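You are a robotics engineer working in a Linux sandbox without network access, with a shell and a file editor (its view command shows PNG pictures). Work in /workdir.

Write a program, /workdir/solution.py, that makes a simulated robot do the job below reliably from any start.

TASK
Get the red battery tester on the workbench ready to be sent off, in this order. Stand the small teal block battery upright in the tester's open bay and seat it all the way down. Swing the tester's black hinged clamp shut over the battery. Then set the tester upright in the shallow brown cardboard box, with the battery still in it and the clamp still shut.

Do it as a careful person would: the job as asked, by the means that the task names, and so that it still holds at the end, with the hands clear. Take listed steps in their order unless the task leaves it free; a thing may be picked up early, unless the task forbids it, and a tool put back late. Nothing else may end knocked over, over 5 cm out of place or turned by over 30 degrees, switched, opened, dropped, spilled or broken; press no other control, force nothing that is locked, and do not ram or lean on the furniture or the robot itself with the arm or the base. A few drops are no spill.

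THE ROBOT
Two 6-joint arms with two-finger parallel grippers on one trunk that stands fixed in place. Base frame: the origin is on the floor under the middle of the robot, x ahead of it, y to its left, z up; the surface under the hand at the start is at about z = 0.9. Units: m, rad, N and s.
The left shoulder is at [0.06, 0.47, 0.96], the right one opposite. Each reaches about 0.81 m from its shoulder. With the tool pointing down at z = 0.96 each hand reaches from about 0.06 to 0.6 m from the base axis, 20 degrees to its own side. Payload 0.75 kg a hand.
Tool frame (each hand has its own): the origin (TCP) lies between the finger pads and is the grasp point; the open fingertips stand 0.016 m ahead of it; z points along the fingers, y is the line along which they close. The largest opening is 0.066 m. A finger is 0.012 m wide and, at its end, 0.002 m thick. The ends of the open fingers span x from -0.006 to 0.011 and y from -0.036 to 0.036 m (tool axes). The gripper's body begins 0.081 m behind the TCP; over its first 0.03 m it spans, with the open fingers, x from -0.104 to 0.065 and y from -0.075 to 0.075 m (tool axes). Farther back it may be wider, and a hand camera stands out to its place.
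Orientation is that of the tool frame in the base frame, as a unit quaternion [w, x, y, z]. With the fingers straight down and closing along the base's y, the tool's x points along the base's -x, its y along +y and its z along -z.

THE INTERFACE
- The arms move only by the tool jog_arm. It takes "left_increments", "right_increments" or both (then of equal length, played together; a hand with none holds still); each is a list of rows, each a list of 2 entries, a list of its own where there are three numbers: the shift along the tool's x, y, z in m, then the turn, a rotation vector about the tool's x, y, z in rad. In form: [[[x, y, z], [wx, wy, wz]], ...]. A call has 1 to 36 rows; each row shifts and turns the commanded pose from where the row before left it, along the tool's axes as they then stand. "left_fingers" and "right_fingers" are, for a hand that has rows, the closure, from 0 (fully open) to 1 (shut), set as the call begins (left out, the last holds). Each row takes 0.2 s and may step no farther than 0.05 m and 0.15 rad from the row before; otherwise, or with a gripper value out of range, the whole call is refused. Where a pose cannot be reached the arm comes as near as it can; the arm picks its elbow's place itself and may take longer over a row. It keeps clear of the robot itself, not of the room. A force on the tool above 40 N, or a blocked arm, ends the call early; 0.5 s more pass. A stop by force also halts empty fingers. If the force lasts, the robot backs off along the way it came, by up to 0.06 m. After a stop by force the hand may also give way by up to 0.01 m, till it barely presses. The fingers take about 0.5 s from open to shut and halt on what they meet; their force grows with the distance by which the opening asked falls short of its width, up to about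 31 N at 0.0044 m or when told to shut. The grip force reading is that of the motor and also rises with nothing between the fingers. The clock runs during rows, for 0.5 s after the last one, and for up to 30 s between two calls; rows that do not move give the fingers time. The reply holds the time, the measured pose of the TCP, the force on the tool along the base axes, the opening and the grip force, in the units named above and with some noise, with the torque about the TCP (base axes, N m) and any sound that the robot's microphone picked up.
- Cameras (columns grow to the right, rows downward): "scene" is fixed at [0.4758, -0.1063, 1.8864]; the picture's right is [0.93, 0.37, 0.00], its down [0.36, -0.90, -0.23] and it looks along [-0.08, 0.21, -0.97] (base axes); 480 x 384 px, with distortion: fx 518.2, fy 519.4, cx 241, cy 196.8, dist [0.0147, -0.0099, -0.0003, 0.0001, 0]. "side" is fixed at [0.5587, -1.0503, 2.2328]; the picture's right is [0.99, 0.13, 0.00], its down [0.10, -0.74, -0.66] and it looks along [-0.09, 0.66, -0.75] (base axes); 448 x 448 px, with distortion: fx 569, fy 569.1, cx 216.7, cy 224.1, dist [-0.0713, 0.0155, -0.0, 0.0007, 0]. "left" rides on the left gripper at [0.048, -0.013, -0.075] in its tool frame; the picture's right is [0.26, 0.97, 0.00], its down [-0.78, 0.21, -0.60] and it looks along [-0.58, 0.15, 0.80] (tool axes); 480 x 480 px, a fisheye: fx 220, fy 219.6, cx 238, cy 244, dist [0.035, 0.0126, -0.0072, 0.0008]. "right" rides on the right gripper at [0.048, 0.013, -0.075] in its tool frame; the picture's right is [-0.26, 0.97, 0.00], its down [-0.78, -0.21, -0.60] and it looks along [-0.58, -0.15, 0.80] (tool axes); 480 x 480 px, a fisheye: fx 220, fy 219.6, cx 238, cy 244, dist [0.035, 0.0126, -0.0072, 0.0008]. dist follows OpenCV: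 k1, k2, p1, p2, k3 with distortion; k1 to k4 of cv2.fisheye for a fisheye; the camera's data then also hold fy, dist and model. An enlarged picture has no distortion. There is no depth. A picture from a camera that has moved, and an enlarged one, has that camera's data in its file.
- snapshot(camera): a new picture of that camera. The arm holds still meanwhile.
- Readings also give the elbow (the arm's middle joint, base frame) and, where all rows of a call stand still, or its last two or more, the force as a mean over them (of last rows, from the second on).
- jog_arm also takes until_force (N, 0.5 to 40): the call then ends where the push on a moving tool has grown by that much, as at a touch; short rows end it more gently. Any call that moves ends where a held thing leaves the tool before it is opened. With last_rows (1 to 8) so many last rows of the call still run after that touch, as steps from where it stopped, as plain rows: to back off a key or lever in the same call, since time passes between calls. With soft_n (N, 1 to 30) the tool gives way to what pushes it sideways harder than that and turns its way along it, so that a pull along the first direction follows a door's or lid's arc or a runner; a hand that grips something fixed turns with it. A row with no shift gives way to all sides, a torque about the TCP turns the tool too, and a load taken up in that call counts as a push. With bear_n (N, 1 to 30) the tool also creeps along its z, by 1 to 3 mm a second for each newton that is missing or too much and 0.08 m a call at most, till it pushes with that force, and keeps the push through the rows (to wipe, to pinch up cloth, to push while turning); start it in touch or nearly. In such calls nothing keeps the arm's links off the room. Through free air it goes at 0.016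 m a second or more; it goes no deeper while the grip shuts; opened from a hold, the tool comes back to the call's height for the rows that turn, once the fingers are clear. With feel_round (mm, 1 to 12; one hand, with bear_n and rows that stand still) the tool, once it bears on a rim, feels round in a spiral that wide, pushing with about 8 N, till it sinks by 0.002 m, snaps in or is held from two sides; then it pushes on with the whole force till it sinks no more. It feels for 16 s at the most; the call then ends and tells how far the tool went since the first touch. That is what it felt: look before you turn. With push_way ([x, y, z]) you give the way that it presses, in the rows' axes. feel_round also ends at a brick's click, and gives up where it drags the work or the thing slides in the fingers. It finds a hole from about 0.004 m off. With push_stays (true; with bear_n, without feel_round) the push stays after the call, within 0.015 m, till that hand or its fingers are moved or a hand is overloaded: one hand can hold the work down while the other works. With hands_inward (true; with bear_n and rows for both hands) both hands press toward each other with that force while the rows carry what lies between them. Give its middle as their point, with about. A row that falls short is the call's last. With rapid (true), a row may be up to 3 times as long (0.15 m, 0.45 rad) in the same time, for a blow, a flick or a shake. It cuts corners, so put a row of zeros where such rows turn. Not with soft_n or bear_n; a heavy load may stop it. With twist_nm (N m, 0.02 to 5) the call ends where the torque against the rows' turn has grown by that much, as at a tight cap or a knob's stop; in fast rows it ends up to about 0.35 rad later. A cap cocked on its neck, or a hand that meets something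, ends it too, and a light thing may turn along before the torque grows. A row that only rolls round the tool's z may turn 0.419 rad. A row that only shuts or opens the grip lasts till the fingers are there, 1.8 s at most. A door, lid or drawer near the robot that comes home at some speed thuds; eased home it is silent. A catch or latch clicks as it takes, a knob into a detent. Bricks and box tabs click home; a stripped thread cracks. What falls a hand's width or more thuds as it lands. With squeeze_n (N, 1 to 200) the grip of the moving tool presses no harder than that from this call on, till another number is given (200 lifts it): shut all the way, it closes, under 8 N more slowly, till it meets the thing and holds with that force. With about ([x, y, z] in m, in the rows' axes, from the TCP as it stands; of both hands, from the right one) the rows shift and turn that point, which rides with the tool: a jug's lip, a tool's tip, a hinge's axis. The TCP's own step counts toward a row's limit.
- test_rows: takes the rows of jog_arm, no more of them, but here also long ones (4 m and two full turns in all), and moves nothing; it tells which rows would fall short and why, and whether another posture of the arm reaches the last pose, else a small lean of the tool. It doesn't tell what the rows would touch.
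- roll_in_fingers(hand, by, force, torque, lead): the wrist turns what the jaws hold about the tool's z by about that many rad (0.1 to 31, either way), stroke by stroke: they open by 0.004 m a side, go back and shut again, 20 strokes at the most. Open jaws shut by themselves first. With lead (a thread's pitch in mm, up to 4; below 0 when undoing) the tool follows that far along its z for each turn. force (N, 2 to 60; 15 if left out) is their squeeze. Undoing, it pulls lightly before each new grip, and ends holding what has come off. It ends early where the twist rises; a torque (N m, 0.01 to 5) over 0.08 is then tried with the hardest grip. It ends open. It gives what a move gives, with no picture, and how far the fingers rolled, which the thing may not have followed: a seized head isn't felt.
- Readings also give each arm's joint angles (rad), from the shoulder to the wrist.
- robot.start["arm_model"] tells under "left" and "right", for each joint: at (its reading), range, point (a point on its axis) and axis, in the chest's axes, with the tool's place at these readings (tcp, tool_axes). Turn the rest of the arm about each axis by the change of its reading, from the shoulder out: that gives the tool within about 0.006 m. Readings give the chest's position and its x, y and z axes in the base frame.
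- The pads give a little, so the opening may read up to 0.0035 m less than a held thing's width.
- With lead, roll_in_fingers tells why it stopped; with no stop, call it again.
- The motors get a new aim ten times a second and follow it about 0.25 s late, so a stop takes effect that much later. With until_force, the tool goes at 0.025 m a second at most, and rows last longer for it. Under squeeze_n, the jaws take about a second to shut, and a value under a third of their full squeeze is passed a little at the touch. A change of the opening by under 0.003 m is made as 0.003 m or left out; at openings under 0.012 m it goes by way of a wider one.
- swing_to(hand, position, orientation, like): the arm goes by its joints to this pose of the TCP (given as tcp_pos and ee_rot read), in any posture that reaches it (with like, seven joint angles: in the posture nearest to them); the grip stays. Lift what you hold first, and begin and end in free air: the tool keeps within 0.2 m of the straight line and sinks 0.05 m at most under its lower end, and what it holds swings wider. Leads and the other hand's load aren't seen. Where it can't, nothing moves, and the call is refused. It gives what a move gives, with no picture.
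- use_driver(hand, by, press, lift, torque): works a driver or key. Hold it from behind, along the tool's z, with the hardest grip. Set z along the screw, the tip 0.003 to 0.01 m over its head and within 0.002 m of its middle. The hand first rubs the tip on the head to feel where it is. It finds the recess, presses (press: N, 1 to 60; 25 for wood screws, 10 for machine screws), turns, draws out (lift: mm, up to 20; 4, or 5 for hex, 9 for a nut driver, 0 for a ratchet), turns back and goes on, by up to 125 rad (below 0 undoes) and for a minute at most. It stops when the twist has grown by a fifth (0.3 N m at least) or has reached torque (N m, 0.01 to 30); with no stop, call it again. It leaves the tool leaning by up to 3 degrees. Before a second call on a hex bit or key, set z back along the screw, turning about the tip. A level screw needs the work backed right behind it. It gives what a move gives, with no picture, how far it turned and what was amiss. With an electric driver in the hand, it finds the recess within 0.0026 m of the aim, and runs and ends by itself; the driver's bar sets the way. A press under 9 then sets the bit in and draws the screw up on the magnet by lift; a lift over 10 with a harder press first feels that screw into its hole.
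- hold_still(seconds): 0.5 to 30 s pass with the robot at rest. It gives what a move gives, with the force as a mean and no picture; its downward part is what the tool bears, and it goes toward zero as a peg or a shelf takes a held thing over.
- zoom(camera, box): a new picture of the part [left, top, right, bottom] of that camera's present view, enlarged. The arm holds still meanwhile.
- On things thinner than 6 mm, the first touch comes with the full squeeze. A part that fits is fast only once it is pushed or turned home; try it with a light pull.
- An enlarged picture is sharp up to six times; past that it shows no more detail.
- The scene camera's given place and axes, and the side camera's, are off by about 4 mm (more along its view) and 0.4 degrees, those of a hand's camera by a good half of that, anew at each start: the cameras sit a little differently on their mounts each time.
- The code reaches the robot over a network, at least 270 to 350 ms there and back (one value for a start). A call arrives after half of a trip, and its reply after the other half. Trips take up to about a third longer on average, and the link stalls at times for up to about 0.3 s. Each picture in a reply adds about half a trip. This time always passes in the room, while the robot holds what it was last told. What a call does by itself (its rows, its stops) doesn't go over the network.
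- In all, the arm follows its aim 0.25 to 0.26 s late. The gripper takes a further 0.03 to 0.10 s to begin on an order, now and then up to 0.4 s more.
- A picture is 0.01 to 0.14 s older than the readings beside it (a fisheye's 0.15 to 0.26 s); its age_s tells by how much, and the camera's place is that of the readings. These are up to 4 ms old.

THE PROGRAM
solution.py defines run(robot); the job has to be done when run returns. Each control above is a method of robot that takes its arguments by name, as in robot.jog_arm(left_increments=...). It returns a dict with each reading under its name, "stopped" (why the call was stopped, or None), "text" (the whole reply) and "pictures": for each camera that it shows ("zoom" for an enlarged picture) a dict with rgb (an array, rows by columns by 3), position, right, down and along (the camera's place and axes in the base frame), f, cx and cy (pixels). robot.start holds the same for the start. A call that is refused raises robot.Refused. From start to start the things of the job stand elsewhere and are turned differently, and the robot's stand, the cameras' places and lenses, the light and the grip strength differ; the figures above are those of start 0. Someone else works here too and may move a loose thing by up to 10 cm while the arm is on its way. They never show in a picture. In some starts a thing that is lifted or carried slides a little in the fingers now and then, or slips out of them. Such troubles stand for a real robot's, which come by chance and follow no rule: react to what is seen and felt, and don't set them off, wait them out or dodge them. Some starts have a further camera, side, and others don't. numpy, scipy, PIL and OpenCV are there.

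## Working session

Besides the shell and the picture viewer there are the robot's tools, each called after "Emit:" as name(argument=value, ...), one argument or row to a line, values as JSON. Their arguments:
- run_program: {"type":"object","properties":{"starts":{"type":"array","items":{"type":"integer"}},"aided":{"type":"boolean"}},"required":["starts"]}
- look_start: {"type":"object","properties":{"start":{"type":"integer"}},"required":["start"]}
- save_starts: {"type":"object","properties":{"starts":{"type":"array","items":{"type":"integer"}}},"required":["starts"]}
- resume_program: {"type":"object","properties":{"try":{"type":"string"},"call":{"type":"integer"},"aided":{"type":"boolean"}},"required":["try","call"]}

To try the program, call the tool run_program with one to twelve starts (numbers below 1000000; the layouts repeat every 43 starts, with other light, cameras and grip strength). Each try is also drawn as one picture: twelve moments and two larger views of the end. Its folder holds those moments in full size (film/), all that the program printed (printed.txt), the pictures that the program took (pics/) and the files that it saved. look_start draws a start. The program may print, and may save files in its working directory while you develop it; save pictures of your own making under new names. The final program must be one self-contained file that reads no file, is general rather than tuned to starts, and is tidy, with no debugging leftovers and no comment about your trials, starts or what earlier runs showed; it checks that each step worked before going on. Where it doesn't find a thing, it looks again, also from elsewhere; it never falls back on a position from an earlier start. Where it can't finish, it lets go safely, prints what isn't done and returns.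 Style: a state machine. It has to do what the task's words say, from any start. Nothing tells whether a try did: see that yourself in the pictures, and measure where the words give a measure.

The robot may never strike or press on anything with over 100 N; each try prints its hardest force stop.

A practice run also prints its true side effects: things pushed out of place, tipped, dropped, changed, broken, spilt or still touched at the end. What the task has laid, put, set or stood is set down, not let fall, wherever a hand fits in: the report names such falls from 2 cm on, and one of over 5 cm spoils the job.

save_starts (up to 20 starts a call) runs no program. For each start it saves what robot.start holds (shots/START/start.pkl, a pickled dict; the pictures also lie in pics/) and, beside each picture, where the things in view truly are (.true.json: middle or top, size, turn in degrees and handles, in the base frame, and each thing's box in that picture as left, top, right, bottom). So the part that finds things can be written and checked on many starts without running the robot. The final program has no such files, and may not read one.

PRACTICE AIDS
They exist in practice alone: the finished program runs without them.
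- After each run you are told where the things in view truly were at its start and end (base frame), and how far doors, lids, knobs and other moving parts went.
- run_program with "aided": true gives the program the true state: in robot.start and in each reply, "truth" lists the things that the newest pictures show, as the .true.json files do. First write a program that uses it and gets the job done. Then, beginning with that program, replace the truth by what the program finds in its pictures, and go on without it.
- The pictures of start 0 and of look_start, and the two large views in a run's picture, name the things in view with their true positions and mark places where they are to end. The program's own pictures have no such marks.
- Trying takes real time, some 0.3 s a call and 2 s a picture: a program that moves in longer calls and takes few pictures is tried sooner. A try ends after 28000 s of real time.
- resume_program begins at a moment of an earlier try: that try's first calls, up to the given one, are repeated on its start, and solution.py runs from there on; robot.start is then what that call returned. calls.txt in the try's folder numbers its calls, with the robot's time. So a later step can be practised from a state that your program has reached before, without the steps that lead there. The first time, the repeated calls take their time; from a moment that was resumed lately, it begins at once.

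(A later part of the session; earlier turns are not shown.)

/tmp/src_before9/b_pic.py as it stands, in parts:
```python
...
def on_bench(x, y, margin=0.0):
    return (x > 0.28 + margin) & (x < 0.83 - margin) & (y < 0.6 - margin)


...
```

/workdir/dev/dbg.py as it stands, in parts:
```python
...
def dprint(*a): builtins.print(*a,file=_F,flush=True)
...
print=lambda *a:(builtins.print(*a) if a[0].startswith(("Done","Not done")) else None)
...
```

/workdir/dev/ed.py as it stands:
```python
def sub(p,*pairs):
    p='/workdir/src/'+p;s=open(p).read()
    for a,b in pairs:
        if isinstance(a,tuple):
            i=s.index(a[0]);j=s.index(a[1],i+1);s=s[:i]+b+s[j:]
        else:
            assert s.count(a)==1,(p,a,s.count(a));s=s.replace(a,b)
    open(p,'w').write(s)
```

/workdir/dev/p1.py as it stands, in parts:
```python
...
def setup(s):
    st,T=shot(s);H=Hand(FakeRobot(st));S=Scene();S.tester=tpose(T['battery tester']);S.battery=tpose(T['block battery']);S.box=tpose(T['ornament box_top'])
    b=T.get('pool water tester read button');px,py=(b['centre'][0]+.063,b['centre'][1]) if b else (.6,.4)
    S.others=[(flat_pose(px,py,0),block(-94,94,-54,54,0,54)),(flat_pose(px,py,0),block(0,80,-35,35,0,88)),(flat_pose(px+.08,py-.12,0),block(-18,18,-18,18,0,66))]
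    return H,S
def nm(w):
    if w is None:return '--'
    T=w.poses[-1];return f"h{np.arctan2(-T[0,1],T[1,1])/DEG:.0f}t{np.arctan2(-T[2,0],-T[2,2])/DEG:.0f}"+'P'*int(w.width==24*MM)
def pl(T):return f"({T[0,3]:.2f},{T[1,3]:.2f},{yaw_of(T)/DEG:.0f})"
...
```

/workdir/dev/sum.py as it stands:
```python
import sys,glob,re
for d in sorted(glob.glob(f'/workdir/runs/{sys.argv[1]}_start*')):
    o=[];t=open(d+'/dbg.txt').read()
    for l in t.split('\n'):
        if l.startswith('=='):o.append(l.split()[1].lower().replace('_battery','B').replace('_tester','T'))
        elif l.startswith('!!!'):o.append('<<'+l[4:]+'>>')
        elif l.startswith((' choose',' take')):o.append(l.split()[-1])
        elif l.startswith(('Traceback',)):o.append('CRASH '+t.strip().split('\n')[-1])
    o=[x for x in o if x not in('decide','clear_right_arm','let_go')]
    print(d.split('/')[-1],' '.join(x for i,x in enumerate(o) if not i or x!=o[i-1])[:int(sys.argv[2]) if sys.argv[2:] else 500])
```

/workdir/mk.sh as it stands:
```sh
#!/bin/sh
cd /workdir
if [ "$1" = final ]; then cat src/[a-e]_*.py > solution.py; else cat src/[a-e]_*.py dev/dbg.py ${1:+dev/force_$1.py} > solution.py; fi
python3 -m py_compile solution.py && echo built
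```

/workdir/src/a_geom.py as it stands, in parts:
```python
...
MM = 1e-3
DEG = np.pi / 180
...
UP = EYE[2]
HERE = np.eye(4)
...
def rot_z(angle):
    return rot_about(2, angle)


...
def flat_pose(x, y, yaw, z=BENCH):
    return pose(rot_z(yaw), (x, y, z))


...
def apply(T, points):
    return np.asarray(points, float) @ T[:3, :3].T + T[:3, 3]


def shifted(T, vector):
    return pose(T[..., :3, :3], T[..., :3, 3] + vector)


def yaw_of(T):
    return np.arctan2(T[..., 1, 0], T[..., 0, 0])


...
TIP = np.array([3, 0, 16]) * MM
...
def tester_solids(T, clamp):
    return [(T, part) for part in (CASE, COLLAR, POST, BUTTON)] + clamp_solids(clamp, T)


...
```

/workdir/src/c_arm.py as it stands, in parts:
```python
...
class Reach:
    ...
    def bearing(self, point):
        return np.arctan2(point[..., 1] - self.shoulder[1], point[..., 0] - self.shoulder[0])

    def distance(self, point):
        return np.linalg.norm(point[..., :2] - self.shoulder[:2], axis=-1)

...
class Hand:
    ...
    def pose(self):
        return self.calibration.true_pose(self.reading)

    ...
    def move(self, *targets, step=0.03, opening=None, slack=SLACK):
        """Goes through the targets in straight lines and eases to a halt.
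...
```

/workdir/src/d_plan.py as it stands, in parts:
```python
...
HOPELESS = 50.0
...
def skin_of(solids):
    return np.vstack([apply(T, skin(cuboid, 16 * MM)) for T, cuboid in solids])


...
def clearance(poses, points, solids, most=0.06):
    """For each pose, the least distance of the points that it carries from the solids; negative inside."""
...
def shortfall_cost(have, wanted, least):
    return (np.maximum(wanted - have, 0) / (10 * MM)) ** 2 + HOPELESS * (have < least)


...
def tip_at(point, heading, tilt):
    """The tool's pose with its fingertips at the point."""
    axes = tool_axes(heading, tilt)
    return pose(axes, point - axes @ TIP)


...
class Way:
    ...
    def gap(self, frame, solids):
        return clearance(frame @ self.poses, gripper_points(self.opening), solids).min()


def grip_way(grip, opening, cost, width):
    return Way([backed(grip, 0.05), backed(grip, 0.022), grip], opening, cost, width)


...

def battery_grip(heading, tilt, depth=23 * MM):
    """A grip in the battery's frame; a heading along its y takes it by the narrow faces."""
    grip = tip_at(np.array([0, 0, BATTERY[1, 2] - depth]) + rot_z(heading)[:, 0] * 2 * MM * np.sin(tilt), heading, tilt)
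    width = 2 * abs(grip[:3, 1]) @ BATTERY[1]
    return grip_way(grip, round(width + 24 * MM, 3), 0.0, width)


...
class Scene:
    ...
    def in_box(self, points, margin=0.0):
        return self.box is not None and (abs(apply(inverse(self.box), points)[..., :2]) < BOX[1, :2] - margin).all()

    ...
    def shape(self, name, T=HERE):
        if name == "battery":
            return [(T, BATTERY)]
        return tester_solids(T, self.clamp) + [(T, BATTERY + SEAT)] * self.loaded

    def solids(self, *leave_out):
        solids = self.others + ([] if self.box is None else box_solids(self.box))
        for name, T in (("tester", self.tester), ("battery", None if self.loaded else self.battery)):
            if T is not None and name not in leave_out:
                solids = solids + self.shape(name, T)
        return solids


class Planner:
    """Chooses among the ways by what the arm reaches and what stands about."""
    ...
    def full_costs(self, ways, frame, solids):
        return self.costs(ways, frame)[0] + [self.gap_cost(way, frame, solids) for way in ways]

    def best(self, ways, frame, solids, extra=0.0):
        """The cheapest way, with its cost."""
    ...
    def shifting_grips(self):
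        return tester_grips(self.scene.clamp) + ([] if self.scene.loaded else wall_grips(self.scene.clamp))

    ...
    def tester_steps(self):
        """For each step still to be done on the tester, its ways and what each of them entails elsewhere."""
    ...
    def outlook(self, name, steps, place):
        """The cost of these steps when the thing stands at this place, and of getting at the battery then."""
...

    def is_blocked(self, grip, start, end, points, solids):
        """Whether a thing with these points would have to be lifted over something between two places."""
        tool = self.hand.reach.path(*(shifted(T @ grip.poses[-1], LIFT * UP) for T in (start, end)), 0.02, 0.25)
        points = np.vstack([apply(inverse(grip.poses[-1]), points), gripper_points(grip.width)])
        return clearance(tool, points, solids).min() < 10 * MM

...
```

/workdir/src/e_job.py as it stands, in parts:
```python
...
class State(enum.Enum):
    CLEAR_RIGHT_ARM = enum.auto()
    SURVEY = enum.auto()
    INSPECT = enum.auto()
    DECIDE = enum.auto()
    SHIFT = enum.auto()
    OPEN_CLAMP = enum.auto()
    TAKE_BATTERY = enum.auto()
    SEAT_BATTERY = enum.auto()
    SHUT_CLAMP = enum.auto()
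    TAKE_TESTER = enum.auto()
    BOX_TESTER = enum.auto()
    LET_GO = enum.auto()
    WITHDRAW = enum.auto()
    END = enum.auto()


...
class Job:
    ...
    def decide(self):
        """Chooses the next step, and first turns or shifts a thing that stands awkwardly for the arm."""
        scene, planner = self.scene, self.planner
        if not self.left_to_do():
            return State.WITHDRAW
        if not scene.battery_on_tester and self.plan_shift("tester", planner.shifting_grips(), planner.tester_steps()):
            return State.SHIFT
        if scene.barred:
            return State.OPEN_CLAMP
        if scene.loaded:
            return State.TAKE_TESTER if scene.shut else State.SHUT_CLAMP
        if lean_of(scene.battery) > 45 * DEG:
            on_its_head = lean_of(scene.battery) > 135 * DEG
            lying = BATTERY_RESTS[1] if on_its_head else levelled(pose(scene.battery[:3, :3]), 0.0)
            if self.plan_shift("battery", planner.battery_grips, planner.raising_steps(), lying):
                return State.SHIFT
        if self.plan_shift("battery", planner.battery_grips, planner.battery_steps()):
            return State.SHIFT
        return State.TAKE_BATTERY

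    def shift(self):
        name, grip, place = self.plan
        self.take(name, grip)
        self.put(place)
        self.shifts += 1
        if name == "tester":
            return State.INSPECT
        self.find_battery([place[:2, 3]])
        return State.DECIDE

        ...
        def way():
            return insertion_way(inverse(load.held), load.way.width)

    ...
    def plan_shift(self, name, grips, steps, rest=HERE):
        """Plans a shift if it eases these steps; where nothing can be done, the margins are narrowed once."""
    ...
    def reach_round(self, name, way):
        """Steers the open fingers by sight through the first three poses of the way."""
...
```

View /workdir/runs/042_start28/film.png

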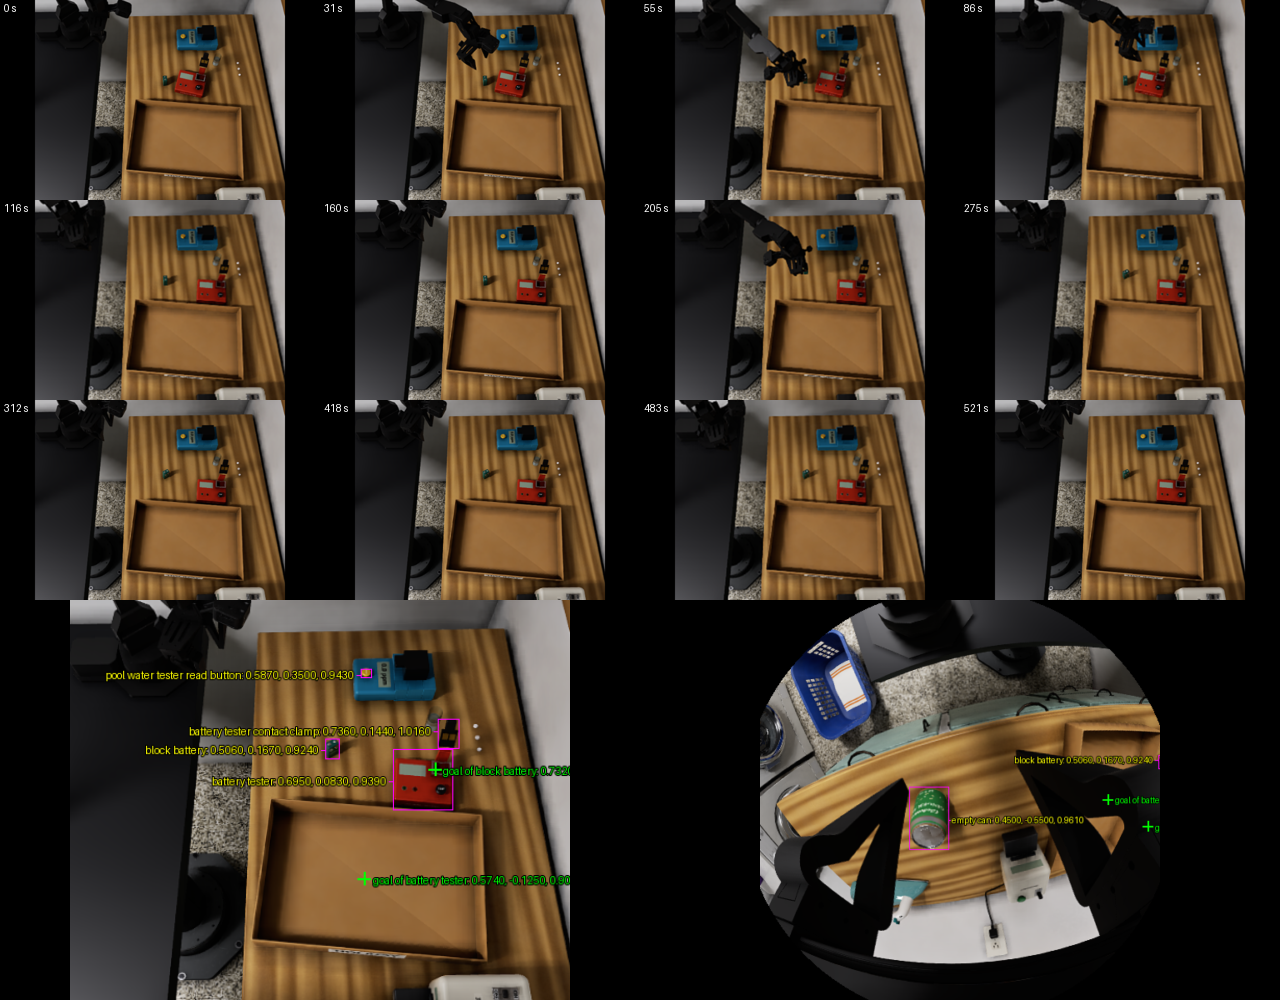

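```bash
cd /workdir; cat dev/p1.py; cat dev/common.py | head -60; nproc
```

```text
from common import *
class FakeRobot:
    def __init__(s,st): s.start=st
def setup(s):
    st,T=shot(s);H=Hand(FakeRobot(st));S=Scene();S.tester=tpose(T['battery tester']);S.battery=tpose(T['block battery']);S.box=tpose(T['ornament box_top'])
    b=T.get('pool water tester read button');px,py=(b['centre'][0]+.063,b['centre'][1]) if b else (.6,.4)
    S.others=[(flat_pose(px,py,0),block(-94,94,-54,54,0,54)),(flat_pose(px,py,0),block(0,80,-35,35,0,88)),(flat_pose(px+.08,py-.12,0),block(-18,18,-18,18,0,66))]
    return H,S
def nm(w):
    if w is None:return '--'
    T=w.poses[-1];return f"h{np.arctan2(-T[0,1],T[1,1])/DEG:.0f}t{np.arctan2(-T[2,0],-T[2,2])/DEG:.0f}"+'P'*int(w.width==24*MM)
def pl(T):return f"({T[0,3]:.2f},{T[1,3]:.2f},{yaw_of(T)/DEG:.0f})"
if __name__=='__main__':
  P=None
  for s in (map(int,sys.argv[1:]) if sys.argv[1:] else range(43)):
    H,S=setup(s);t0=time.time()
    if P is None:
        P=Planner(H,S)
        for k in('pushes','shut_grips'):print(k,' '.join(nm(w) for w in getattr(P,k)))
    P.hand,P.scene=H,S;o=f"{s} {pl(S.tester)}"
    for k in range(3):
        steps=P.tester_steps();c=P.outlook('tester',steps,S.tester)
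        sh=P.shift('tester',P.shifting_grips(),steps,HERE,c-3) if c>6 else None
        if sh is None:break
        S.tester=sh[1];o+=f" {c:.0f} SHIFT {nm(sh[0])} {pl(sh[1])}"
    for k in range(2):
        steps=P.battery_steps();c=P.outlook('battery',steps,S.battery)
        sh=P.shift('battery',P.battery_grips,steps,HERE,c-3) if c>6 else None
        if sh is None:break
        S.battery=sh[1];o+=f" {c:.0f} BAT {nm(sh[0])}"
    i,ci=P.best(P.insertions,S.tester,S.solids('tester','battery'),P.taking_costs())
    p,cp=P.best(P.pushes,S.tester,S.solids('tester','battery'))
    S.loaded=True;S.clamp=0.0
    for k in range(3):
        steps=P.tester_steps();c=P.outlook('tester',steps,S.tester)
        sh=P.shift('tester',P.shut_grips,steps,HERE,c-3) if c>6 else None
        if sh is None:break
        S.tester=sh[1];o+=f" | {c:.0f} TURN {nm(sh[0])} {pl(sh[1])}"
    l,cl=P.best(P.shut_grips,S.tester,S.solids('tester','battery'),P.boxing_costs())
    print(o,f"ins {nm(i)} {ci:.1f} push {nm(p)} {cp:.1f} lift {nm(l)} {cl:.1f} {time.time()-t0:.0f}s")
import sys,pickle,glob,json,time,os
for _f in sorted(glob.glob('/workdir/src/[a-e]_*.py')): exec(compile(open(_f).read(),_f,'exec'))
from PIL import Image
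np.set_printoptions(precision=4,suppress=True,linewidth=170)
def meas(r,side='left'):
    q=r[side+'_ee_rot'];return pose(Rotation.from_quat([*q[1:],q[0]]).as_matrix(),r[side+'_tcp_pos'])
def truth(r): return {t['name']+('_top' if 'top' in t else ''):t for t in r['truth']}
def shot(s):
    T={}
    for f in glob.glob(f'/workdir/shots/{s}/pics/*.true.json'):
        for t in json.load(open(f))['things']: T[t['name']+('_top' if 'top' in t else '')]=t
    return pickle.load(open(f'/workdir/shots/{s}/start.pkl','rb')),T
def tpose(t): return flat_pose(*(t.get('centre') or t['top'])[:2],t['yaw']*DEG)
def handpic(data,r,side='left'):
    p=Picture(data);p.cover_fingers(inverse(meas(r,side))@p.place,r[side+'_opening']);return p
def overlay(pic,pts=(),sc=1,mask=True,text=''):
    im=pic.rgb.copy()
    if mask: im[pic.clear==0]=im[pic.clear==0]*.7+[0,0,70]
    im=cv2.resize(np.clip(im,0,255).astype(np.uint8),None,fx=sc,fy=sc,interpolation=cv2.INTER_CUBIC)
    for P in pts:
        for u in pic.project(P):
            if np.all(abs(u)<5000): cv2.circle(im,tuple(np.round((u+.5)*sc-.5).astype(int).tolist()),1,(255,255,0),-1)
    cv2.putText(im,text,(3,14),0,.5,(255,255,255));return im
def grid(ims,cols,out='/workdir/pics/a.png',size=None):
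    if size: ims=[cv2.resize(i,(size,int(size*i.shape[0]/i.shape[1])),interpolation=cv2.INTER_AREA) for i in ims]
    w=max(i.shape[1] for i in ims);h=max(i.shape[0] for i in ims);M=Image.new('RGB',(w*cols,h*((len(ims)+cols-1)//cols)))
    for k,i in enumerate(ims): M.paste(Image.fromarray(i),(w*(k%cols),h*(k//cols)))
    M.save(out)
def loadpic(f):
    d=json.load(open(f.replace('.png','.json')));d=d.get('camera',d) if isinstance(d.get('camera'),dict) else d;d['rgb']=np.array(Image.open(f).convert('RGB'));return Picture(d)
def wire(im,pic,T,cub,sc=1,col=(0,255,255)):
    C=corners(cub);U=(pic.project(apply(T,C))+.5)*sc-.5
    for i in range(8):
        for j in range(i):
            if bin(i^j).count('1')==1:cv2.line(im,tuple(np.round(U[i]*16).astype(int).tolist()),tuple(np.round(U[j]*16).astype(int).tolist()),col,1,cv2.LINE_AA,4)
def logpic(l):
    p=Picture(l['pic']);p.place=l['place'];p.cover_fingers(l['mount'],l['opening']);return p
def unsnap(d):
    p=Picture(d['pic']);p.place=d['place'];p.clear=np.unpackbits(d['clear'])[:p.clear.size].reshape(p.clear.shape);p.on_hand=d['on_hand'];p.n=d['n'];p.data=d['pic'];p.truth=d['truth'];return p
def log(run): return pickle.load(open(f'/workdir/runs/{run}/log.pkl','rb'))
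2
```

```bash
cd /workdir; cat > dev/nudges.py <<'EOF'
import glob,re,numpy as np
seen=set();n=set()
for f in sorted(glob.glob('/workdir/runs/*/dbg.txt')):
    s=f.split('_start')[1].split('/')[0];prev={}
    for l in open(f):
        m=re.search(r'op(\d+)/(\d+)',l)
        if not l.startswith('   .') or not m:continue
        held=int(m[2])>1
        for k in 'ta':
            q=re.search(rf' {k}\[(-?\d+) (-?\d+) (-?\d+)\](-?\d+)',l)
            if not q:continue
            n.add(s)
            p=np.array([*map(int,q.groups())])
            if k in prev and not held and not prev[k][1]:
                d=p-prev[k][0]
                if np.hypot(*d[:2])>25 and abs(d[2])<2 and (k=='t' or p[2]<30) and (s,k) not in seen:
                    seen.add((s,k));print(s,k,prev[k][0],d,f"{np.hypot(*d[:2]):.0f} r{np.hypot(p[0]-60,p[1]-470):.0f} call",l.split()[0])
            prev[k]=(p,held)
print(len(n))
EOF
python3 dev/nudges.py
```

```text
1 t [363 309 255 -96] [-101 -102    1  -26] 144 r332 call .194
9 t [ 590  103   39 -122] [79 -6  0 -6] 79 r714 call .18
19 t [619 259  39  19] [51 37  0  4] 63 r634 call .15
20 t [496  88  39 133] [90 16  0  1] 91 r641 call .16
25 t [634 181  39 148] [48 62  0  8] 78 r662 call .15
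2 t [395 268  39  16] [  0 -75   0   3] 75 r435 call .42
38 t [ 549   97   39 -144] [86 36  0 -8] 93 r666 call .14
31 t [ 641  196   39 -150] [87 36  0 -8] 94 r709 call .50
34 a [ 506  205    8 -165] [-69  51   0   0] 86 r434 call .56
40 t [635 234  39  94] [ 12 -28   0  -1] 30 r644 call .18
35 t [397 195  39   3] [ 34 -76   0   9] 83 r511 call .62
42 t [520 121  39  83] [ 88 -11   0   7] 89 r656 call .16
55 t [458 369  39 121] [ 28 -53   0  -5] 60 r453 call .41
14 t [419 414  39  61] [41 63  0  7] 75 r400 call .80
1010 t [468 152  39 153] [-77 -21   0   2] 80 r474 call .18
3006 t [549 114  39 -50] [46 22  0 -3] 51 r631 call .19
3007 t [487 230  39 106] [ 96 -18   0   2] 98 r583 call .43
3011 t [423 220  39  89] [-80  10   0  -6] 81 r371 call .44
3065 t [640 190  39 143] [79 12  0 -1] 80 r711 call .16
3069 t [460 150  39  55] [35 48  0  4] 59 r513 call .12
3078 t [634 181  39 148] [71  6  0  0] 71 r704 call .15
3082 t [403 193  39   1] [46 84  0 -2] 96 r434 call .45
3012 t [397 240  39  16] [64 30  0  4] 71 r448 call .48
28 t [611 123  39 -15] [ 84 -40   0   9] 93 r744 call .52
79
```

```bash
cd /workdir/dev; cat > mc1.py <<'EOF'
from p1 import *
rng=np.random.default_rng(0);P=None;tot=0;bad=[]
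for s in range(43):
    H,S=setup(s)
    if P is None:P=Planner(H,S);P.hand,P.scene=H,S;G=P.shifting_grips();pts=skin_of(S.shape('tester'))
    P.hand,P.scene=H,S;P.least_gap,P.least_room=0.0,5*MM;T0=S.tester;n=b=0
    for k in range(400):
        a=rng.uniform(-np.pi,np.pi);d=rng.uniform(.05,.1)
        T=flat_pose(T0[0,3]+d*np.cos(a),T0[1,3]+d*np.sin(a),yaw_of(T0)+rng.uniform(-10,10)*DEG)
        if not on_bench(*T[:2,3],.07) or clearance(T,pts,S.solids('tester'))[0]<5*MM or S.in_box(T[:3,3]):continue
        S.tester=T;c=P.best(G,T,S.solids('tester'))[1];n+=1;tot+=1
        if c>=HOPELESS:
            b+=1;c2=P.best(G,T,[])[1];c3=P.best(G,T,S.solids('tester','battery'))[1];bad.append((s,T,'far' if c2>=HOPELESS else 'battery' if c3<HOPELESS else 'crowded'))
        if n>=30:break
    print(s,pl(T0),n,b,[f"{w}{H.reach.distance(T[:3,3])*1e3:.0f}" for q,T,w in bad if q==s],flush=True)
print(len(bad),tot);pickle.dump(bad,open('/tmp/bad.pkl','wb'))
EOF
time python3 mc1.py
```

```text
0 (0.55,0.14,-27) 30 0 []
1 (0.60,0.16,36) 30 3 ['crowded711', 'crowded705', 'crowded691']
2 (0.54,0.12,10) 30 0 []
3 (0.53,0.19,-84) 30 0 []
4 (0.45,0.15,-176) 30 0 []
5 (0.41,0.11,9) 30 0 []
6 (0.42,0.13,82) 30 0 []
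7 (0.57,0.23,2) 30 0 []
8 (0.56,0.13,-91) 30 4 ['crowded656', 'far697', 'far689', 'crowded660']
9 (0.59,0.10,-122) 30 0 []
10 (0.51,0.16,-107) 30 0 []
11 (0.60,0.18,169) 30 0 []
12 (0.64,0.19,143) 30 0 []
13 (0.62,0.14,17) 30 7 ['far723', 'crowded693', 'far703', 'far716', 'crowded692', 'crowded701', 'crowded682']
14 (0.58,0.23,21) 30 0 []
15 (0.59,0.12,-10) 30 0 []
16 (0.46,0.15,55) 30 1 ['far587']
17 (0.41,0.14,-117) 30 0 []
18 (0.55,0.18,-94) 30 1 ['crowded635']
19 (0.62,0.26,19) 30 0 []
20 (0.50,0.09,133) 30 0 []
21 (0.47,0.15,153) 30 0 []
22 (0.43,0.16,-73) 30 0 []
23 (0.39,0.13,166) 30 0 []
24 (0.57,0.21,95) 30 0 []
25 (0.63,0.18,148) 30 0 []
26 (0.46,0.11,117) 30 0 []
27 (0.46,0.22,175) 30 0 []
28 (0.61,0.12,-15) 30 3 ['far748', 'far750', 'crowded705']
29 (0.46,0.07,-5) 30 0 []
30 (0.42,0.10,84) 30 0 []
31 (0.65,0.20,-151) 30 2 ['far730', 'far725']
32 (0.53,0.16,1) 30 0 []
33 (0.59,0.20,1) 30 0 []
34 (0.58,0.30,-97) 30 0 []
35 (0.42,0.11,-24) 30 0 []
36 (0.40,0.14,-172) 30 0 []
37 (0.56,0.12,-159) 30 0 []
38 (0.55,0.10,-144) 30 0 []
39 (0.55,0.11,-50) 30 0 []
40 (0.64,0.23,94) 30 0 []
41 (0.43,0.11,-175) 30 0 []
42 (0.52,0.12,83) 30 0 []
21 1290
real	0m4.562s
user	0m4.256s
sys	0m0.261s
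```

```bash
cd /workdir/dev; cp -r ../src /tmp/src_before_drag; cat > /tmp/e.py <<'EOF'
from ed import sub
sub('d_plan.py',
('''def battery_grip(heading''','''def tester_touches(clamp):
    """Ways to set the shut fingertips on a bare part of the case's top, for a tester that no grip reaches."""
    spots = np.array([(-46, -38, 30), (-46, -4, 30), (-18, -38, 30), (5, -36, 30), (-10, -4, 30), (4, 41, 30)]) * MM
    ways = [grip_way(tip_at(spot, heading, tilt * DEG), 0.0, 0.0, 0.0)
            for spot, heading, tilt in itertools.product(spots, np.arange(0, 360, 20) * DEG, (20, 30, 38, 45))]
    return [way for way in ways if way.gap(HERE, tester_solids(HERE, clamp)[1:]) > 6 * MM]


def battery_grip(heading'''),
('''    def is_blocked(self''','''    def drag(self):
        """If no grip reaches the tester, the best way to draw it to where one does: touch and shift, or None."""
        now, solids, grips = self.scene.tester, self.scene.solids("tester"), self.shifting_grips()
        if self.best(grips, now, solids)[1] < HOPELESS:
            return None
        touches, points = tester_touches(self.scene.clamp), skin_of(self.scene.shape("tester"))
        touching, free = self.full_costs(touches, now, solids), clearance(now, points, solids)[0]
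        choice, least = None, HOPELESS
        for aside, length in itertools.product(np.arange(-75, 76, 15) * DEG, (0.04, 0.06, 0.08)):
            pull = -length * rot_z(self.hand.reach.bearing(now[:3, 3]) + aside)[:, 0]
            halfway, place = shifted(now, pull / 2), shifted(now, pull)
            touch, cost = self.best(touches, place, solids, touching)
            cost += shortfall_cost(clearance([halfway, place], points, solids).min(), 35 * MM, min(free, 12 * MM))
            cost += self.best(grips, place, solids)[1] + length / 0.04 + aside ** 2
            if cost < least:
                choice, least = (touch, pull), cost
        return choice

    def is_blocked(self'''))
sub('e_job.py',
('''    SHIFT = enum.auto()
''','''    DRAG = enum.auto()
    SHIFT = enum.auto()
'''),
('''        if not scene.battery_on_tester and self.plan_shift("tester", planner.shifting_grips(), planner.tester_steps()):
            return State.SHIFT
''','''        if not scene.battery_on_tester:
            self.plan = self.shifts < self.MOST_SHIFTS and planner.drag()
            if self.plan:
                return State.DRAG
            if self.plan_shift("tester", planner.shifting_grips(), planner.tester_steps()):
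                return State.SHIFT
'''),
('''    def shift(self):
''','''    def drag(self):
        """Draws the tester nearer with the fingertips resting on its top; the soft arm presses with a few newtons."""
        hand, (touch, pull) = self.hand, self.plan
        self.shifts += 1
        self.reach_round("tester", touch)
        hand.move(shifted(hand.pose, -0.025 * UP), step=6 * MM)
        hand.move(shifted(hand.pose, pull), step=4 * MM)
        hand.move(shifted(hand.pose, 0.06 * UP - 0.02 * hand.pose[:3, 2]), step=0.01)
        return State.SURVEY

    def shift(self):
'''))
EOF
python3 - < /tmp/e.py; cat > mc2.py <<'EOF'
from p1 import *
bad=pickle.load(open('/tmp/bad.pkl','rb'))+[(28,flat_pose(.703,.08,-6*DEG),'real')]
P=None
for s in range(43):
    H,S=setup(s)
    if P is None:P=Planner(H,S)
    P.hand,P.scene=H,S;d=P.drag()
    if d:print('initial',s,nm(d[0]),d[1])
for s,T,w in bad:
    H,S=setup(s);P.hand,P.scene=H,S;S.tester=T;t0=time.time();d=P.drag()
    print(s,pl(T),w,d and (nm(d[0]),apply(d[0].poses[-1],TIP)*1e3,d[1]),f"{time.time()-t0:.1f}s")
EOF
python3 mc2.py
```

```text
1 (0.70,0.15,42) crowded ('h-60t45', array([-46.,  -4.,  30.]), array([-0.0599, -0.0036, -0.    ])) 0.4s
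1 (0.69,0.15,38) crowded ('h-60t45', array([-46.,  -4.,  30.]), array([-0.0587,  0.0126, -0.    ])) 0.4s
1 (0.69,0.18,46) crowded ('h-60t45', array([-46.,  -4.,  30.]), array([-0.0752, -0.0273, -0.    ])) 0.4s
8 (0.61,0.12,-95) crowded ('h20t38', array([-46., -38.,  30.]), array([-0.0404,  0.0444, -0.    ])) 0.4s
8 (0.66,0.11,-90) far ('h60t30', array([-46., -38.,  30.]), array([-0.0419,  0.0429, -0.    ])) 0.4s
8 (0.65,0.11,-83) far ('h20t38', array([-46., -38.,  30.]), array([-0.0552,  0.0579, -0.    ])) 0.3s
8 (0.62,0.11,-93) crowded ('h20t38', array([-46., -38.,  30.]), array([-0.0405,  0.0443, -0.    ])) 0.4s
13 (0.71,0.15,17) far ('h-40t45', array([-46.,  -4.,  30.]), array([-0.0589,  0.0115, -0.    ])) 0.4s
13 (0.70,0.20,11) crowded ('h-40t45', array([-46., -38.,  30.]), array([-0.0481, -0.0359, -0.    ])) 0.4s
13 (0.71,0.19,24) far ('h-60t38', array([-46.,  -4.,  30.]), array([-0.048 , -0.0361, -0.    ])) 0.4s
13 (0.69,0.12,11) far ('h-60t45', array([-46.,  -4.,  30.]), array([-0.0432,  0.0416, -0.    ])) 0.4s
13 (0.70,0.20,10) crowded ('h-40t38', array([-46., -38.,  30.]), array([-0.0636, -0.0486, -0.    ])) 0.4s
13 (0.70,0.19,12) crowded ('h-40t45', array([-46., -38.,  30.]), array([-0.0321, -0.0238, -0.    ])) 0.4s
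13 (0.69,0.20,15) crowded ('h-40t38', array([-46., -38.,  30.]), array([-0.0374, -0.0469, -0.    ])) 0.4s
16 (0.55,0.14,62) far ('h-100t30', array([-46., -38.,  30.]), array([-0.0378,  0.013 , -0.    ])) 0.4s
18 (0.59,0.11,-96) crowded ('h-0t38', array([-46., -38.,  30.]), array([-0.0392,  0.0454, -0.    ])) 0.4s
28 (0.70,0.08,-15) far ('h-20t45', array([-46.,  -4.,  30.]), array([-0.0415,  0.0433, -0.    ])) 0.4s
28 (0.70,0.07,-17) far ('h-20t45', array([-46.,  -4.,  30.]), array([-0.0547,  0.0584, -0.    ])) 0.4s
28 (0.69,0.15,-20) crowded ('h-40t45', array([-46., -38.,  30.]), array([-0.038 , -0.0124, -0.    ])) 0.5s
31 (0.75,0.22,-158) far ('h140t45', array([  5., -36.,  30.]), array([-0.0542, -0.0257, -0.    ])) 0.4s
31 (0.73,0.20,-158) far ('h140t45', array([  5., -36.,  30.]), array([-0.0397,  0.0047, -0.    ])) 0.4s
28 (0.70,0.08,-6) real ('h-40t45', array([-46.,  -4.,  30.]), array([-0.0415,  0.0433, -0.    ])) 0.4s
```

```bash
cd /workdir/dev; cat > /tmp/e.py <<'EOF'
from ed import sub
sub('d_plan.py',
('''    def drag(self):
        """If no grip reaches the tester, the best way to draw it to where one does: touch and shift, or None."""
''','''    def drag(self, steps):
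        """If neither these steps nor a grip can reach the tester, the best touch and pull to draw it nearer."""
'''),
('''        if self.best(grips, now, solids)[1] < HOPELESS:
            return None
        touches''','''        if self.best(grips, now, solids)[1] < HOPELESS or self.outlook("tester", steps, now) < HOPELESS:
            return None
        touches'''))
sub('e_job.py',
('''            self.plan = self.shifts < self.MOST_SHIFTS and planner.drag()
''','''            steps = planner.tester_steps()
            self.plan = self.shifts < self.MOST_SHIFTS and planner.drag(steps)
'''),
('''planner.shifting_grips(), planner.tester_steps()):''','''planner.shifting_grips(), steps):'''))
EOF
python3 - < /tmp/e.py; cat > force_drag.py <<'EOF'
_dr=Planner.drag
def _dr2(s,steps):
    if not hasattr(s,'forced'):
        s.forced=1;dprint('!!! FORCED drag');b=s.best;o=s.outlook;n=[0]
        def b2(*a):
            n[0]+=1
            return (None,99) if n[0]==1 else b(*a)
        s.best=b2;s.outlook=lambda *a:99
        r=_dr(s,steps);del s.best,s.outlook
        if r:dprint(' drag',nm(r[0]),apply(r[0].poses[-1],TIP),r[1])
        return r
    return _dr(s,steps)
Planner.drag=_dr2
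EOF
cd ..; ./mk.sh
```

```text
built
```

Emit:
run_program(
  starts=[28],
  aided=true,
)

```text
start 28: the program ran to its end; ended at 401 s after 212 calls; force stops 0; side effects: none; picture: runs/043_start28/film.png
truly, at the start (base frame, m): block battery middle [0.501, 0.135, 0.924], turned 95.0 degrees; battery tester bay top [0.65, 0.138, 0.93], turned -105.0 degrees; battery tester contact clamp middle [0.661, 0.177, 1.016], turned to 115.0 degrees (shut 0.0, open 115.0); battery tester middle [0.611, 0.123, 0.939], turned -15.0 degrees; ornament box top [0.574, -0.125, 0.904], turned -6.0 degrees; empty can middle [0.45, -0.55, 0.961], turned -90.0 degrees; pool water tester read button middle [0.587, 0.35, 0.943], slid to -0.0 (shut 0.0, open 0.004); battery tester test button middle [0.638, 0.093, 0.938], slid to -0.0 (shut 0.0, open 0.004)
truly, at the end (base frame, m): block battery middle [0.479, -0.031, 0.958], turned 72.0 degrees; battery tester bay top [0.475, -0.032, 0.934], turned -18.0 degrees; battery tester contact clamp middle [0.48, -0.034, 0.988], turned to 1.0 degrees (shut 0.0, open 115.0); battery tester middle [0.489, -0.072, 0.943], turned 72.0 degrees; ornament box top [0.573, -0.123, 0.904], turned -6.0 degrees; empty can middle [0.45, -0.55, 0.961], turned -90.0 degrees; pool water tester read button middle [0.587, 0.35, 0.943], slid to -0.0 (shut 0.0, open 0.004); battery tester test button middle [0.52, -0.047, 0.942], slid to -0.0 (shut 0.0, open 0.004)
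truly, parts that move: battery tester contact clamp turns from 0 (shut) to 115 (open) degrees: 115 at the start, 1 to 115 on the way, 1 at the end; pool water tester read button slides from 0 (shut) to 4 (open) mm: -0 at the start, -0 to -0 on the way, -0 at the end; battery tester test button slides from 0 (shut) to 4 (open) mm: -0 at the start, -0 to -0 on the way, -0 at the end; pool water tester light cap turns from 0 (shut) to 110 (open) degrees: -0 at the start, -0 to -0 on the way, -0 at the end; battery drawer slides from 0 (shut) to 400 (open) mm: 0 at the start, 0 to 0 on the way, 0 at the end; pool test drawer slides from 0 (shut) to 400 (open) mm: 0 at the start, 0 to 0 on the way, 0 at the end
Done.
```

```bash
cd /workdir; python3 dev/sum.py 043 1200; grep -A14 "== DRAG" runs/043_start28/dbg.txt | cut -c1-200; grep -E "^==|^!!!|^ take|^ put|^ choose" runs/043_start28/dbg.txt | grep -v DECIDE | cut -c1-100
```

```text
043_start28 survey shift h90t-30 <<no clear way for the hand>> survey shift h90t-30 <<no clear way for the hand>> survey shift h90t-30 takeB h-0t45 seatB inspect shut_clamp h-0t60 inspect shift h-0t50 inspect takeT h-90t47P boxT inspect withdraw
== CLEAR_RIGHT_ARM TNone BNone cl115 loadedFalse dq[0 0 0 0 0 0] off[0 0 0]
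== SURVEY TNone BNone cl115 loadedFalse dq[0 0 0 0 0 0] off[0 0 0]
== SHIFT T(618,119,0.0 y-14 l0.0) B(507,133,0.0 y95 l0.0) cl115 loadedFalse dq[-0 -0 -0 2 -1 1] off[
 take battery h90t-30
 put (507,163,0.0 y45 l0.0)
!!! no clear way for the hand
== LET_GO T(618,119,0.0 y-14 l0.0) B(507,129,0.0 y96 l0.0) cl115 loadedFalse dq[-0 -0 -0 2 -1 1] off
 put (507,129,0.0 y96 l0.0)
== SURVEY T(618,119,0.0 y-14 l0.0) B(507,129,0.0 y96 l0.0) cl115 loadedFalse dq[-0 -0 -0 2 -1 1] off
== SHIFT T(618,120,0.0 y-14 l0.0) B(510,133,0.0 y96 l0.0) cl115 loadedFalse dq[-1 0 -0 2 -1 1] off[2
 take battery h90t-30
 put (510,163,0.0 y45 l0.0)
!!! no clear way for the hand
== LET_GO T(618,120,0.0 y-14 l0.0) B(509,131,0.0 y95 l0.0) cl115 loadedFalse dq[-1 0 -0 2 -1 1] off[
 put (509,131,0.0 y95 l0.0)
== SURVEY T(618,120,0.0 y-14 l0.0) B(509,131,0.0 y95 l0.0) cl115 loadedFalse dq[-1 0 -0 2 -1 1] off[
== SHIFT T(619,121,0.0 y-15 l0.0) B(508,135,0.0 y96 l0.0) cl115 loadedFalse dq[-1 0 -0 3 -1 0] off[0
 take battery h90t-30
 put (508,165,0.0 y45 l0.0)
== TAKE_BATTERY T(619,121,0.0 y-15 l0.0) B(509,167,0.0 y45 l0.0) cl115 loadedFalse dq[-1 0 -0 3 -1 0
 choose h-0t45
 take battery h-0t45
== SEAT_BATTERY T(619,121,0.0 y-15 l0.0) B(508,162,0.0 y46 l0.0) cl115 loadedFalse dq[-1 0 -0 3 -1 0
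== INSPECT T(621,120,0.0 y-17 l0.0) BNone cl115 loadedTrue dq[-2 -0 -0 3 -2 0] off[-3 -7 0]
== SHUT_CLAMP T(624,125,0.0 y-15 l0.0) BNone cl115 loadedTrue dq[-2 -0 -0 3 -2 0] off[-5 -9 0]
 choose h-0t60
== INSPECT T(623,125,0.0 y-15 l0.0) BNone cl0 loadedTrue dq[-2 -0 0 3 -2 0] off[-6 -11 -1]
== SHIFT T(624,125,0.0 y-15 l0.0) BNone cl0 loadedTrue dq[-2 -0 0 3 -2 0] off[-7 -12 1]
 take tester h-0t50
 put (504,185,0.0 y45 l0.0)
== INSPECT T(504,185,0.0 y45 l0.0) BNone cl0 loadedTrue dq[-2 -0 1 3 -2 0] off[-7 -13 1]
== TAKE_TESTER T(507,185,0.0 y45 l0.0) BNone cl0 loadedTrue dq[-2 -0 0 3 -2 -0] off[-8 -14 0]
 choose h-90t47P
 take tester h-90t47P
== BOX_TESTER T(506,185,0.0 y45 l0.0) BNone cl0 loadedTrue dq[-2 -0 0 3 -2 -0] off[-8 -13 2]
 put (496,-83,4.0 y74 l0.0)
== INSPECT T(496,-83,4.0 y74 l0.0) BNone cl0 loadedTrue dq[-2 -0 0 3 -2 -0] off[-8 -13 2]
== WITHDRAW T(497,-80,4.0 y74 l0.0) BNone cl0 loadedTrue dq[-2 -0 0 3 -2 -0] off[-8 -14 1]
```

```bash
cd /workdir; sed -n '/== TAKE_TESTER/,$p' runs/043_start28/dbg.txt | cut -c1-170; grep search_box runs/043_start28/dbg.txt; sed -n '/^ put (508,165/,/== DECIDE/p' runs/043_start28/dbg.txt | cut -c1-170
```

```text
== TAKE_TESTER T(507,185,0.0 y45 l0.0) BNone cl0 loadedTrue dq[-2 -0 0 3 -2 -0] off[-8 -14 0]
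 choose h-90t47P
 take tester h-90t47P
   search_tester #182 0.83 0.83 307 (509,190,0.1 y44 l0.1)
   .183 t351 n20 p[467 271 95] e[0 -1 1] q[-9 -1]17 s241 F5 op46/0 t[503 192 39]44/0 a[514 233 54]43/0 cl1  
   refit_tester #184 0.75 0.75 274 (506,184,-1.6 y45 l0.2)
   .185 t355 n5 p[482 258 75] e[0 0 0] q[-8 11]21 s233 F13 op46/0 t[503 192 39]44/0 a[514 233 54]43/0 cl1  
   refit_tester #186 0.75 0.75 256 (506,185,-0.6 y45 l0.2)
   .187 t358 n5 p[492 245 60] e[-0 -0 0] q[-8 11]21 s228 F15 op46/0 t[503 192 39]44/0 a[514 233 54]43/0 cl1  
   .188 t361 n8 p[493 244 60] e[1 -2 0] q[-4 4]12 s226 F13 op24/33 t[504 191 40]44/0 a[515 232 54]43/0 cl1  
   best_fit #189 0.86 0.86 189 (506,183,0.2 y45 l0.4)
   tip in load [33.7 43.1 46.7] turn [0 1 -0]
   .190 t363 n4 p[491 244 70] e[-2 -1 -5] q[38 8]31 s222 F13 op24/33 t[501 191 49]43/0 a[512 232 64]43/0 cl1  
   .191 t364 n1 p[493 246 76] e[0 1 1] q[34 10]15 s221 F11 op24/33 t[504 193 55]44/0 a[515 234 70]44/0 cl1  
   best_fit #192 0.79 0.79 173 (507,185,15.9 y46 l0.6)
   tip in load [33.9 42.4 46.3] turn [0 0 1]
== BOX_TESTER T(506,185,0.0 y45 l0.0) BNone cl0 loadedTrue dq[-2 -0 0 3 -2 -0] off[-8 -13 2]
   .193 t367 n6 p[493 245 153] e[-1 -1 -0] q[33 13]25 s185 F13 op24/33 t[504 192 133]44/0 a[514 233 148]43/0 cl1  
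   best_fit #194 0.81 0.81 176 (506,185,93.7 y46 l0.5)
   tip in load [33.9 42.0 46.1] turn [0 -0 1]
   .195 t372 n16 p[434 -10 152] e[-0 -1 -0] q[-2 20]5 s68 F24 op24/33 t[466 -47 126]74/8 a[457 -6 143]73/8 cl1  
   search_box (580,-124,0.0 y174 l0.0) 0.70
   search_box (580,-124,0.0 y174 l0.0) 0.88
   best_fit #197 0.83 0.83 194 (468,-54,87.4 y75 l7.4)
   tip in load [33.8 41.2 47.0] turn [8 -0 1]
 put (496,-83,4.0 y74 l0.0)
   .198 t376 n7 p[457 -36 81] e[-0 0 2] q[-5 22]6 s60 F25 op24/33 t[487 -74 52]73/10 a[479 -33 70]73/10 cl1  
   best_fit #199 0.85 0.85 200 (489,-80,13.3 y75 l10.3)
   tip in load [33.6 42.1 47.5] turn [11 -0 1]
 lower (456,-36,64.6 y164 l133.0)
   .200 t378 n2 p[457 -37 81] e[1 -0 4] q[-6 -2]8 s60 F5 op24/33 t[488 -74 52]73/10 a[480 -34 70]73/10 cl1  
   .201 t380 n2 p[457 -37 79] e[1 -1 2] q[-6 -4]8 s62 F12 op24/33 t[488 -75 51]73/9 a[480 -34 69]73/9 cl1  
   .202 t381 n2 p[456 -37 77] e[0 -1 2] q[-10 -4]14 s62 F5 op24/33 t[487 -74 50]74/8 a[479 -34 67]73/8 cl1  
   .203 t382 n2 p[455 -37 73] e[-1 -1 1] q[-13 -2]12 s62 F10 op24/33 t[487 -74 48]74/6 a[477 -34 65]73/6 cl1  
   .204 t383 n2 p[455 -37 69] e[-1 -1 -0] q[-11 -6]6 s62 F8 op24/33 t[488 -75 46]74/3 a[477 -34 62]73/3 cl1  
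   .205 t384 n2 p[455 -37 65] e[-1 -1 0] q[-12 -5]6 s64 F11 op24/33 t[488 -75 44]74/1 a[478 -34 59]73/1 cl1  
   .206 t386 n2 p[456 -37 64] e[0 -1 3] q[-13 -9]10 s64 F16 op24/33 t[489 -75 43]74/0 a[478 -34 58]73/0 cl1  
   .207 t387 n2 p[457 -37 64] e[1 -1 4] q[-13 -16]13 s65 F22 op24/33 t[490 -75 43]73/0 a[479 -34 58]73/0 cl1  
   .208 t389 n4 p[459 -33 55] e[3 3 -5] q[-9 2]13 s68 F10 op46/0 t[490 -75 43]73/0 a[480 -34 58]72/0 cl1  
   .209 t391 n8 p[424 -23 95] e[0 -0 -4] q[33 -4]5 s79 F23 op47/0 t[489 -72 43]72/0 a[479 -31 58]72/0 cl1  
== INSPECT T(496,-83,4.0 y74 l0.0) BNone cl0 loadedTrue dq[-2 -0 0 3 -2 -0] off[-8 -13 2]
   .210 t395 n14 p[482 44 171] e[-1 -0 2] q[-8 14]6 s59 F25 op66/0 t[489 -72 43]72/0 a[479 -31 58]72/0 cl1  
   refit_tester #211 0.55 0.55 148 (495,-79,2.3 y74 l0.8)
   search_tester #211 0.56 0.56 149 (495,-79,2.3 y74 l0.8)
   clamp_angle 2 0.87
   fit_tester #211 0.65 0.65 164 (495,-78,2.4 y74 l0.8)
   clamp_angle 2 0.87
   fit_tester #211 0.65 0.65 164 (495,-78,2.4 y74 l0.8)
== DECIDE T(497,-80,4.0 y74 l0.0) BNone cl0 loadedTrue dq[-2 -0 0 3 -2 -0] off[-8 -14 1]
== WITHDRAW T(497,-80,4.0 y74 l0.0) BNone cl0 loadedTrue dq[-2 -0 0 3 -2 -0] off[-8 -14 1]
   .212 t401 n15 p[302 193 285] e[-2 1 5] q[17 9]6 s74 F10 op66/0 t[489 -72 43]72/0 a[479 -31 58]72/0 cl1  
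   search_box (582,-124,0.0 y174 l0.0) 0.50
   search_box (582,-124,0.0 y174 l0.0) 0.53
   search_box (580,-121,0.0 y174 l0.0) 0.46
   search_box (580,-124,0.0 y174 l0.0) 0.52
   search_box (581,-121,0.0 y175 l0.0) 0.51
   search_box (580,-121,0.0 y174 l0.0) 0.54
   search_box (580,-124,0.0 y174 l0.0) 0.70
   search_box (580,-124,0.0 y174 l0.0) 0.88
 put (508,165,0.0 y45 l0.0)
   .99 t203 n25 p[373 152 50] e[2 0 0] q[41 -22]12 s46 F29 op25/33 t[614 123 39]-18/0 a[356 159 38]-109/1 cl115  
   .100 t209 n25 p[500 173 52] e[-3 2 3] q[7 4]11 s147 F12 op25/33 t[614 123 39]-18/0 a[499 171 37]45/1 cl115  
   .101 t210 n1 p[503 172 49] e[1 0 -0] q[-6 7]11 s145 F18 op25/33 t[614 123 39]-18/0 a[502 170 33]45/1 cl115  
   fit_held_battery #102 0.92 0.70 32 (510,165,8.0 y45 l0.3)
   tip in load [0.3 -0.9 28.9] turn [0 0 0]
 lower (502,172,41.2 y-45 l149.7)
   .103 t212 n2 p[501 172 45] e[-1 0 -0] q[-7 -9]8 s147 F7 op25/33 t[614 123 39]-18/0 a[500 170 29]45/1 cl115  
   .104 t213 n2 p[501 171 41] e[-1 -1 0] q[-5 -12]11 s147 F8 op25/33 t[614 123 39]-18/0 a[500 168 25]44/1 cl115  
   .105 t214 n2 p[502 170 40] e[0 -2 3] q[-9 -12]5 s149 F12 op25/33 t[614 123 39]-18/0 a[501 168 24]44/1 cl115  
   .106 t216 n2 p[503 170 40] e[1 -2 4] q[-14 -15]4 s151 F18 op25/33 t[614 123 39]-18/0 a[502 168 24]45/0 cl115  
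   .107 t218 n4 p[502 173 33] e[1 1 -2] q[-4 -13]7 s151 F3 op50/0 t[614 123 39]-18/0 a[502 168 24]45/0 cl115  
   .108 t220 n8 p[482 193 86] e[-2 2 -1] q[24 1]10 s156 F10 op50/0 t[614 123 39]-18/0 a[502 168 24]45/0 cl115  
   .109 t227 n32 p[488 180 156] e[1 1 1] q[30 -14]12 s76 F24 op66/0 t[614 123 39]-18/0 a[502 168 24]45/0 cl115  
   search_battery #110 0.97 0.90 85 (508,167,-2.0 y45 l1.1)
   marked_way_round (508,167,-2.0 y45 l1.1) 1.11
== DECIDE T(619,121,0.0 y-15 l0.0) B(509,167,0.0 y45 l0.0) cl115 loadedFalse dq[-1 0 -0 3 -1 0] off[0 -3 -3]
```

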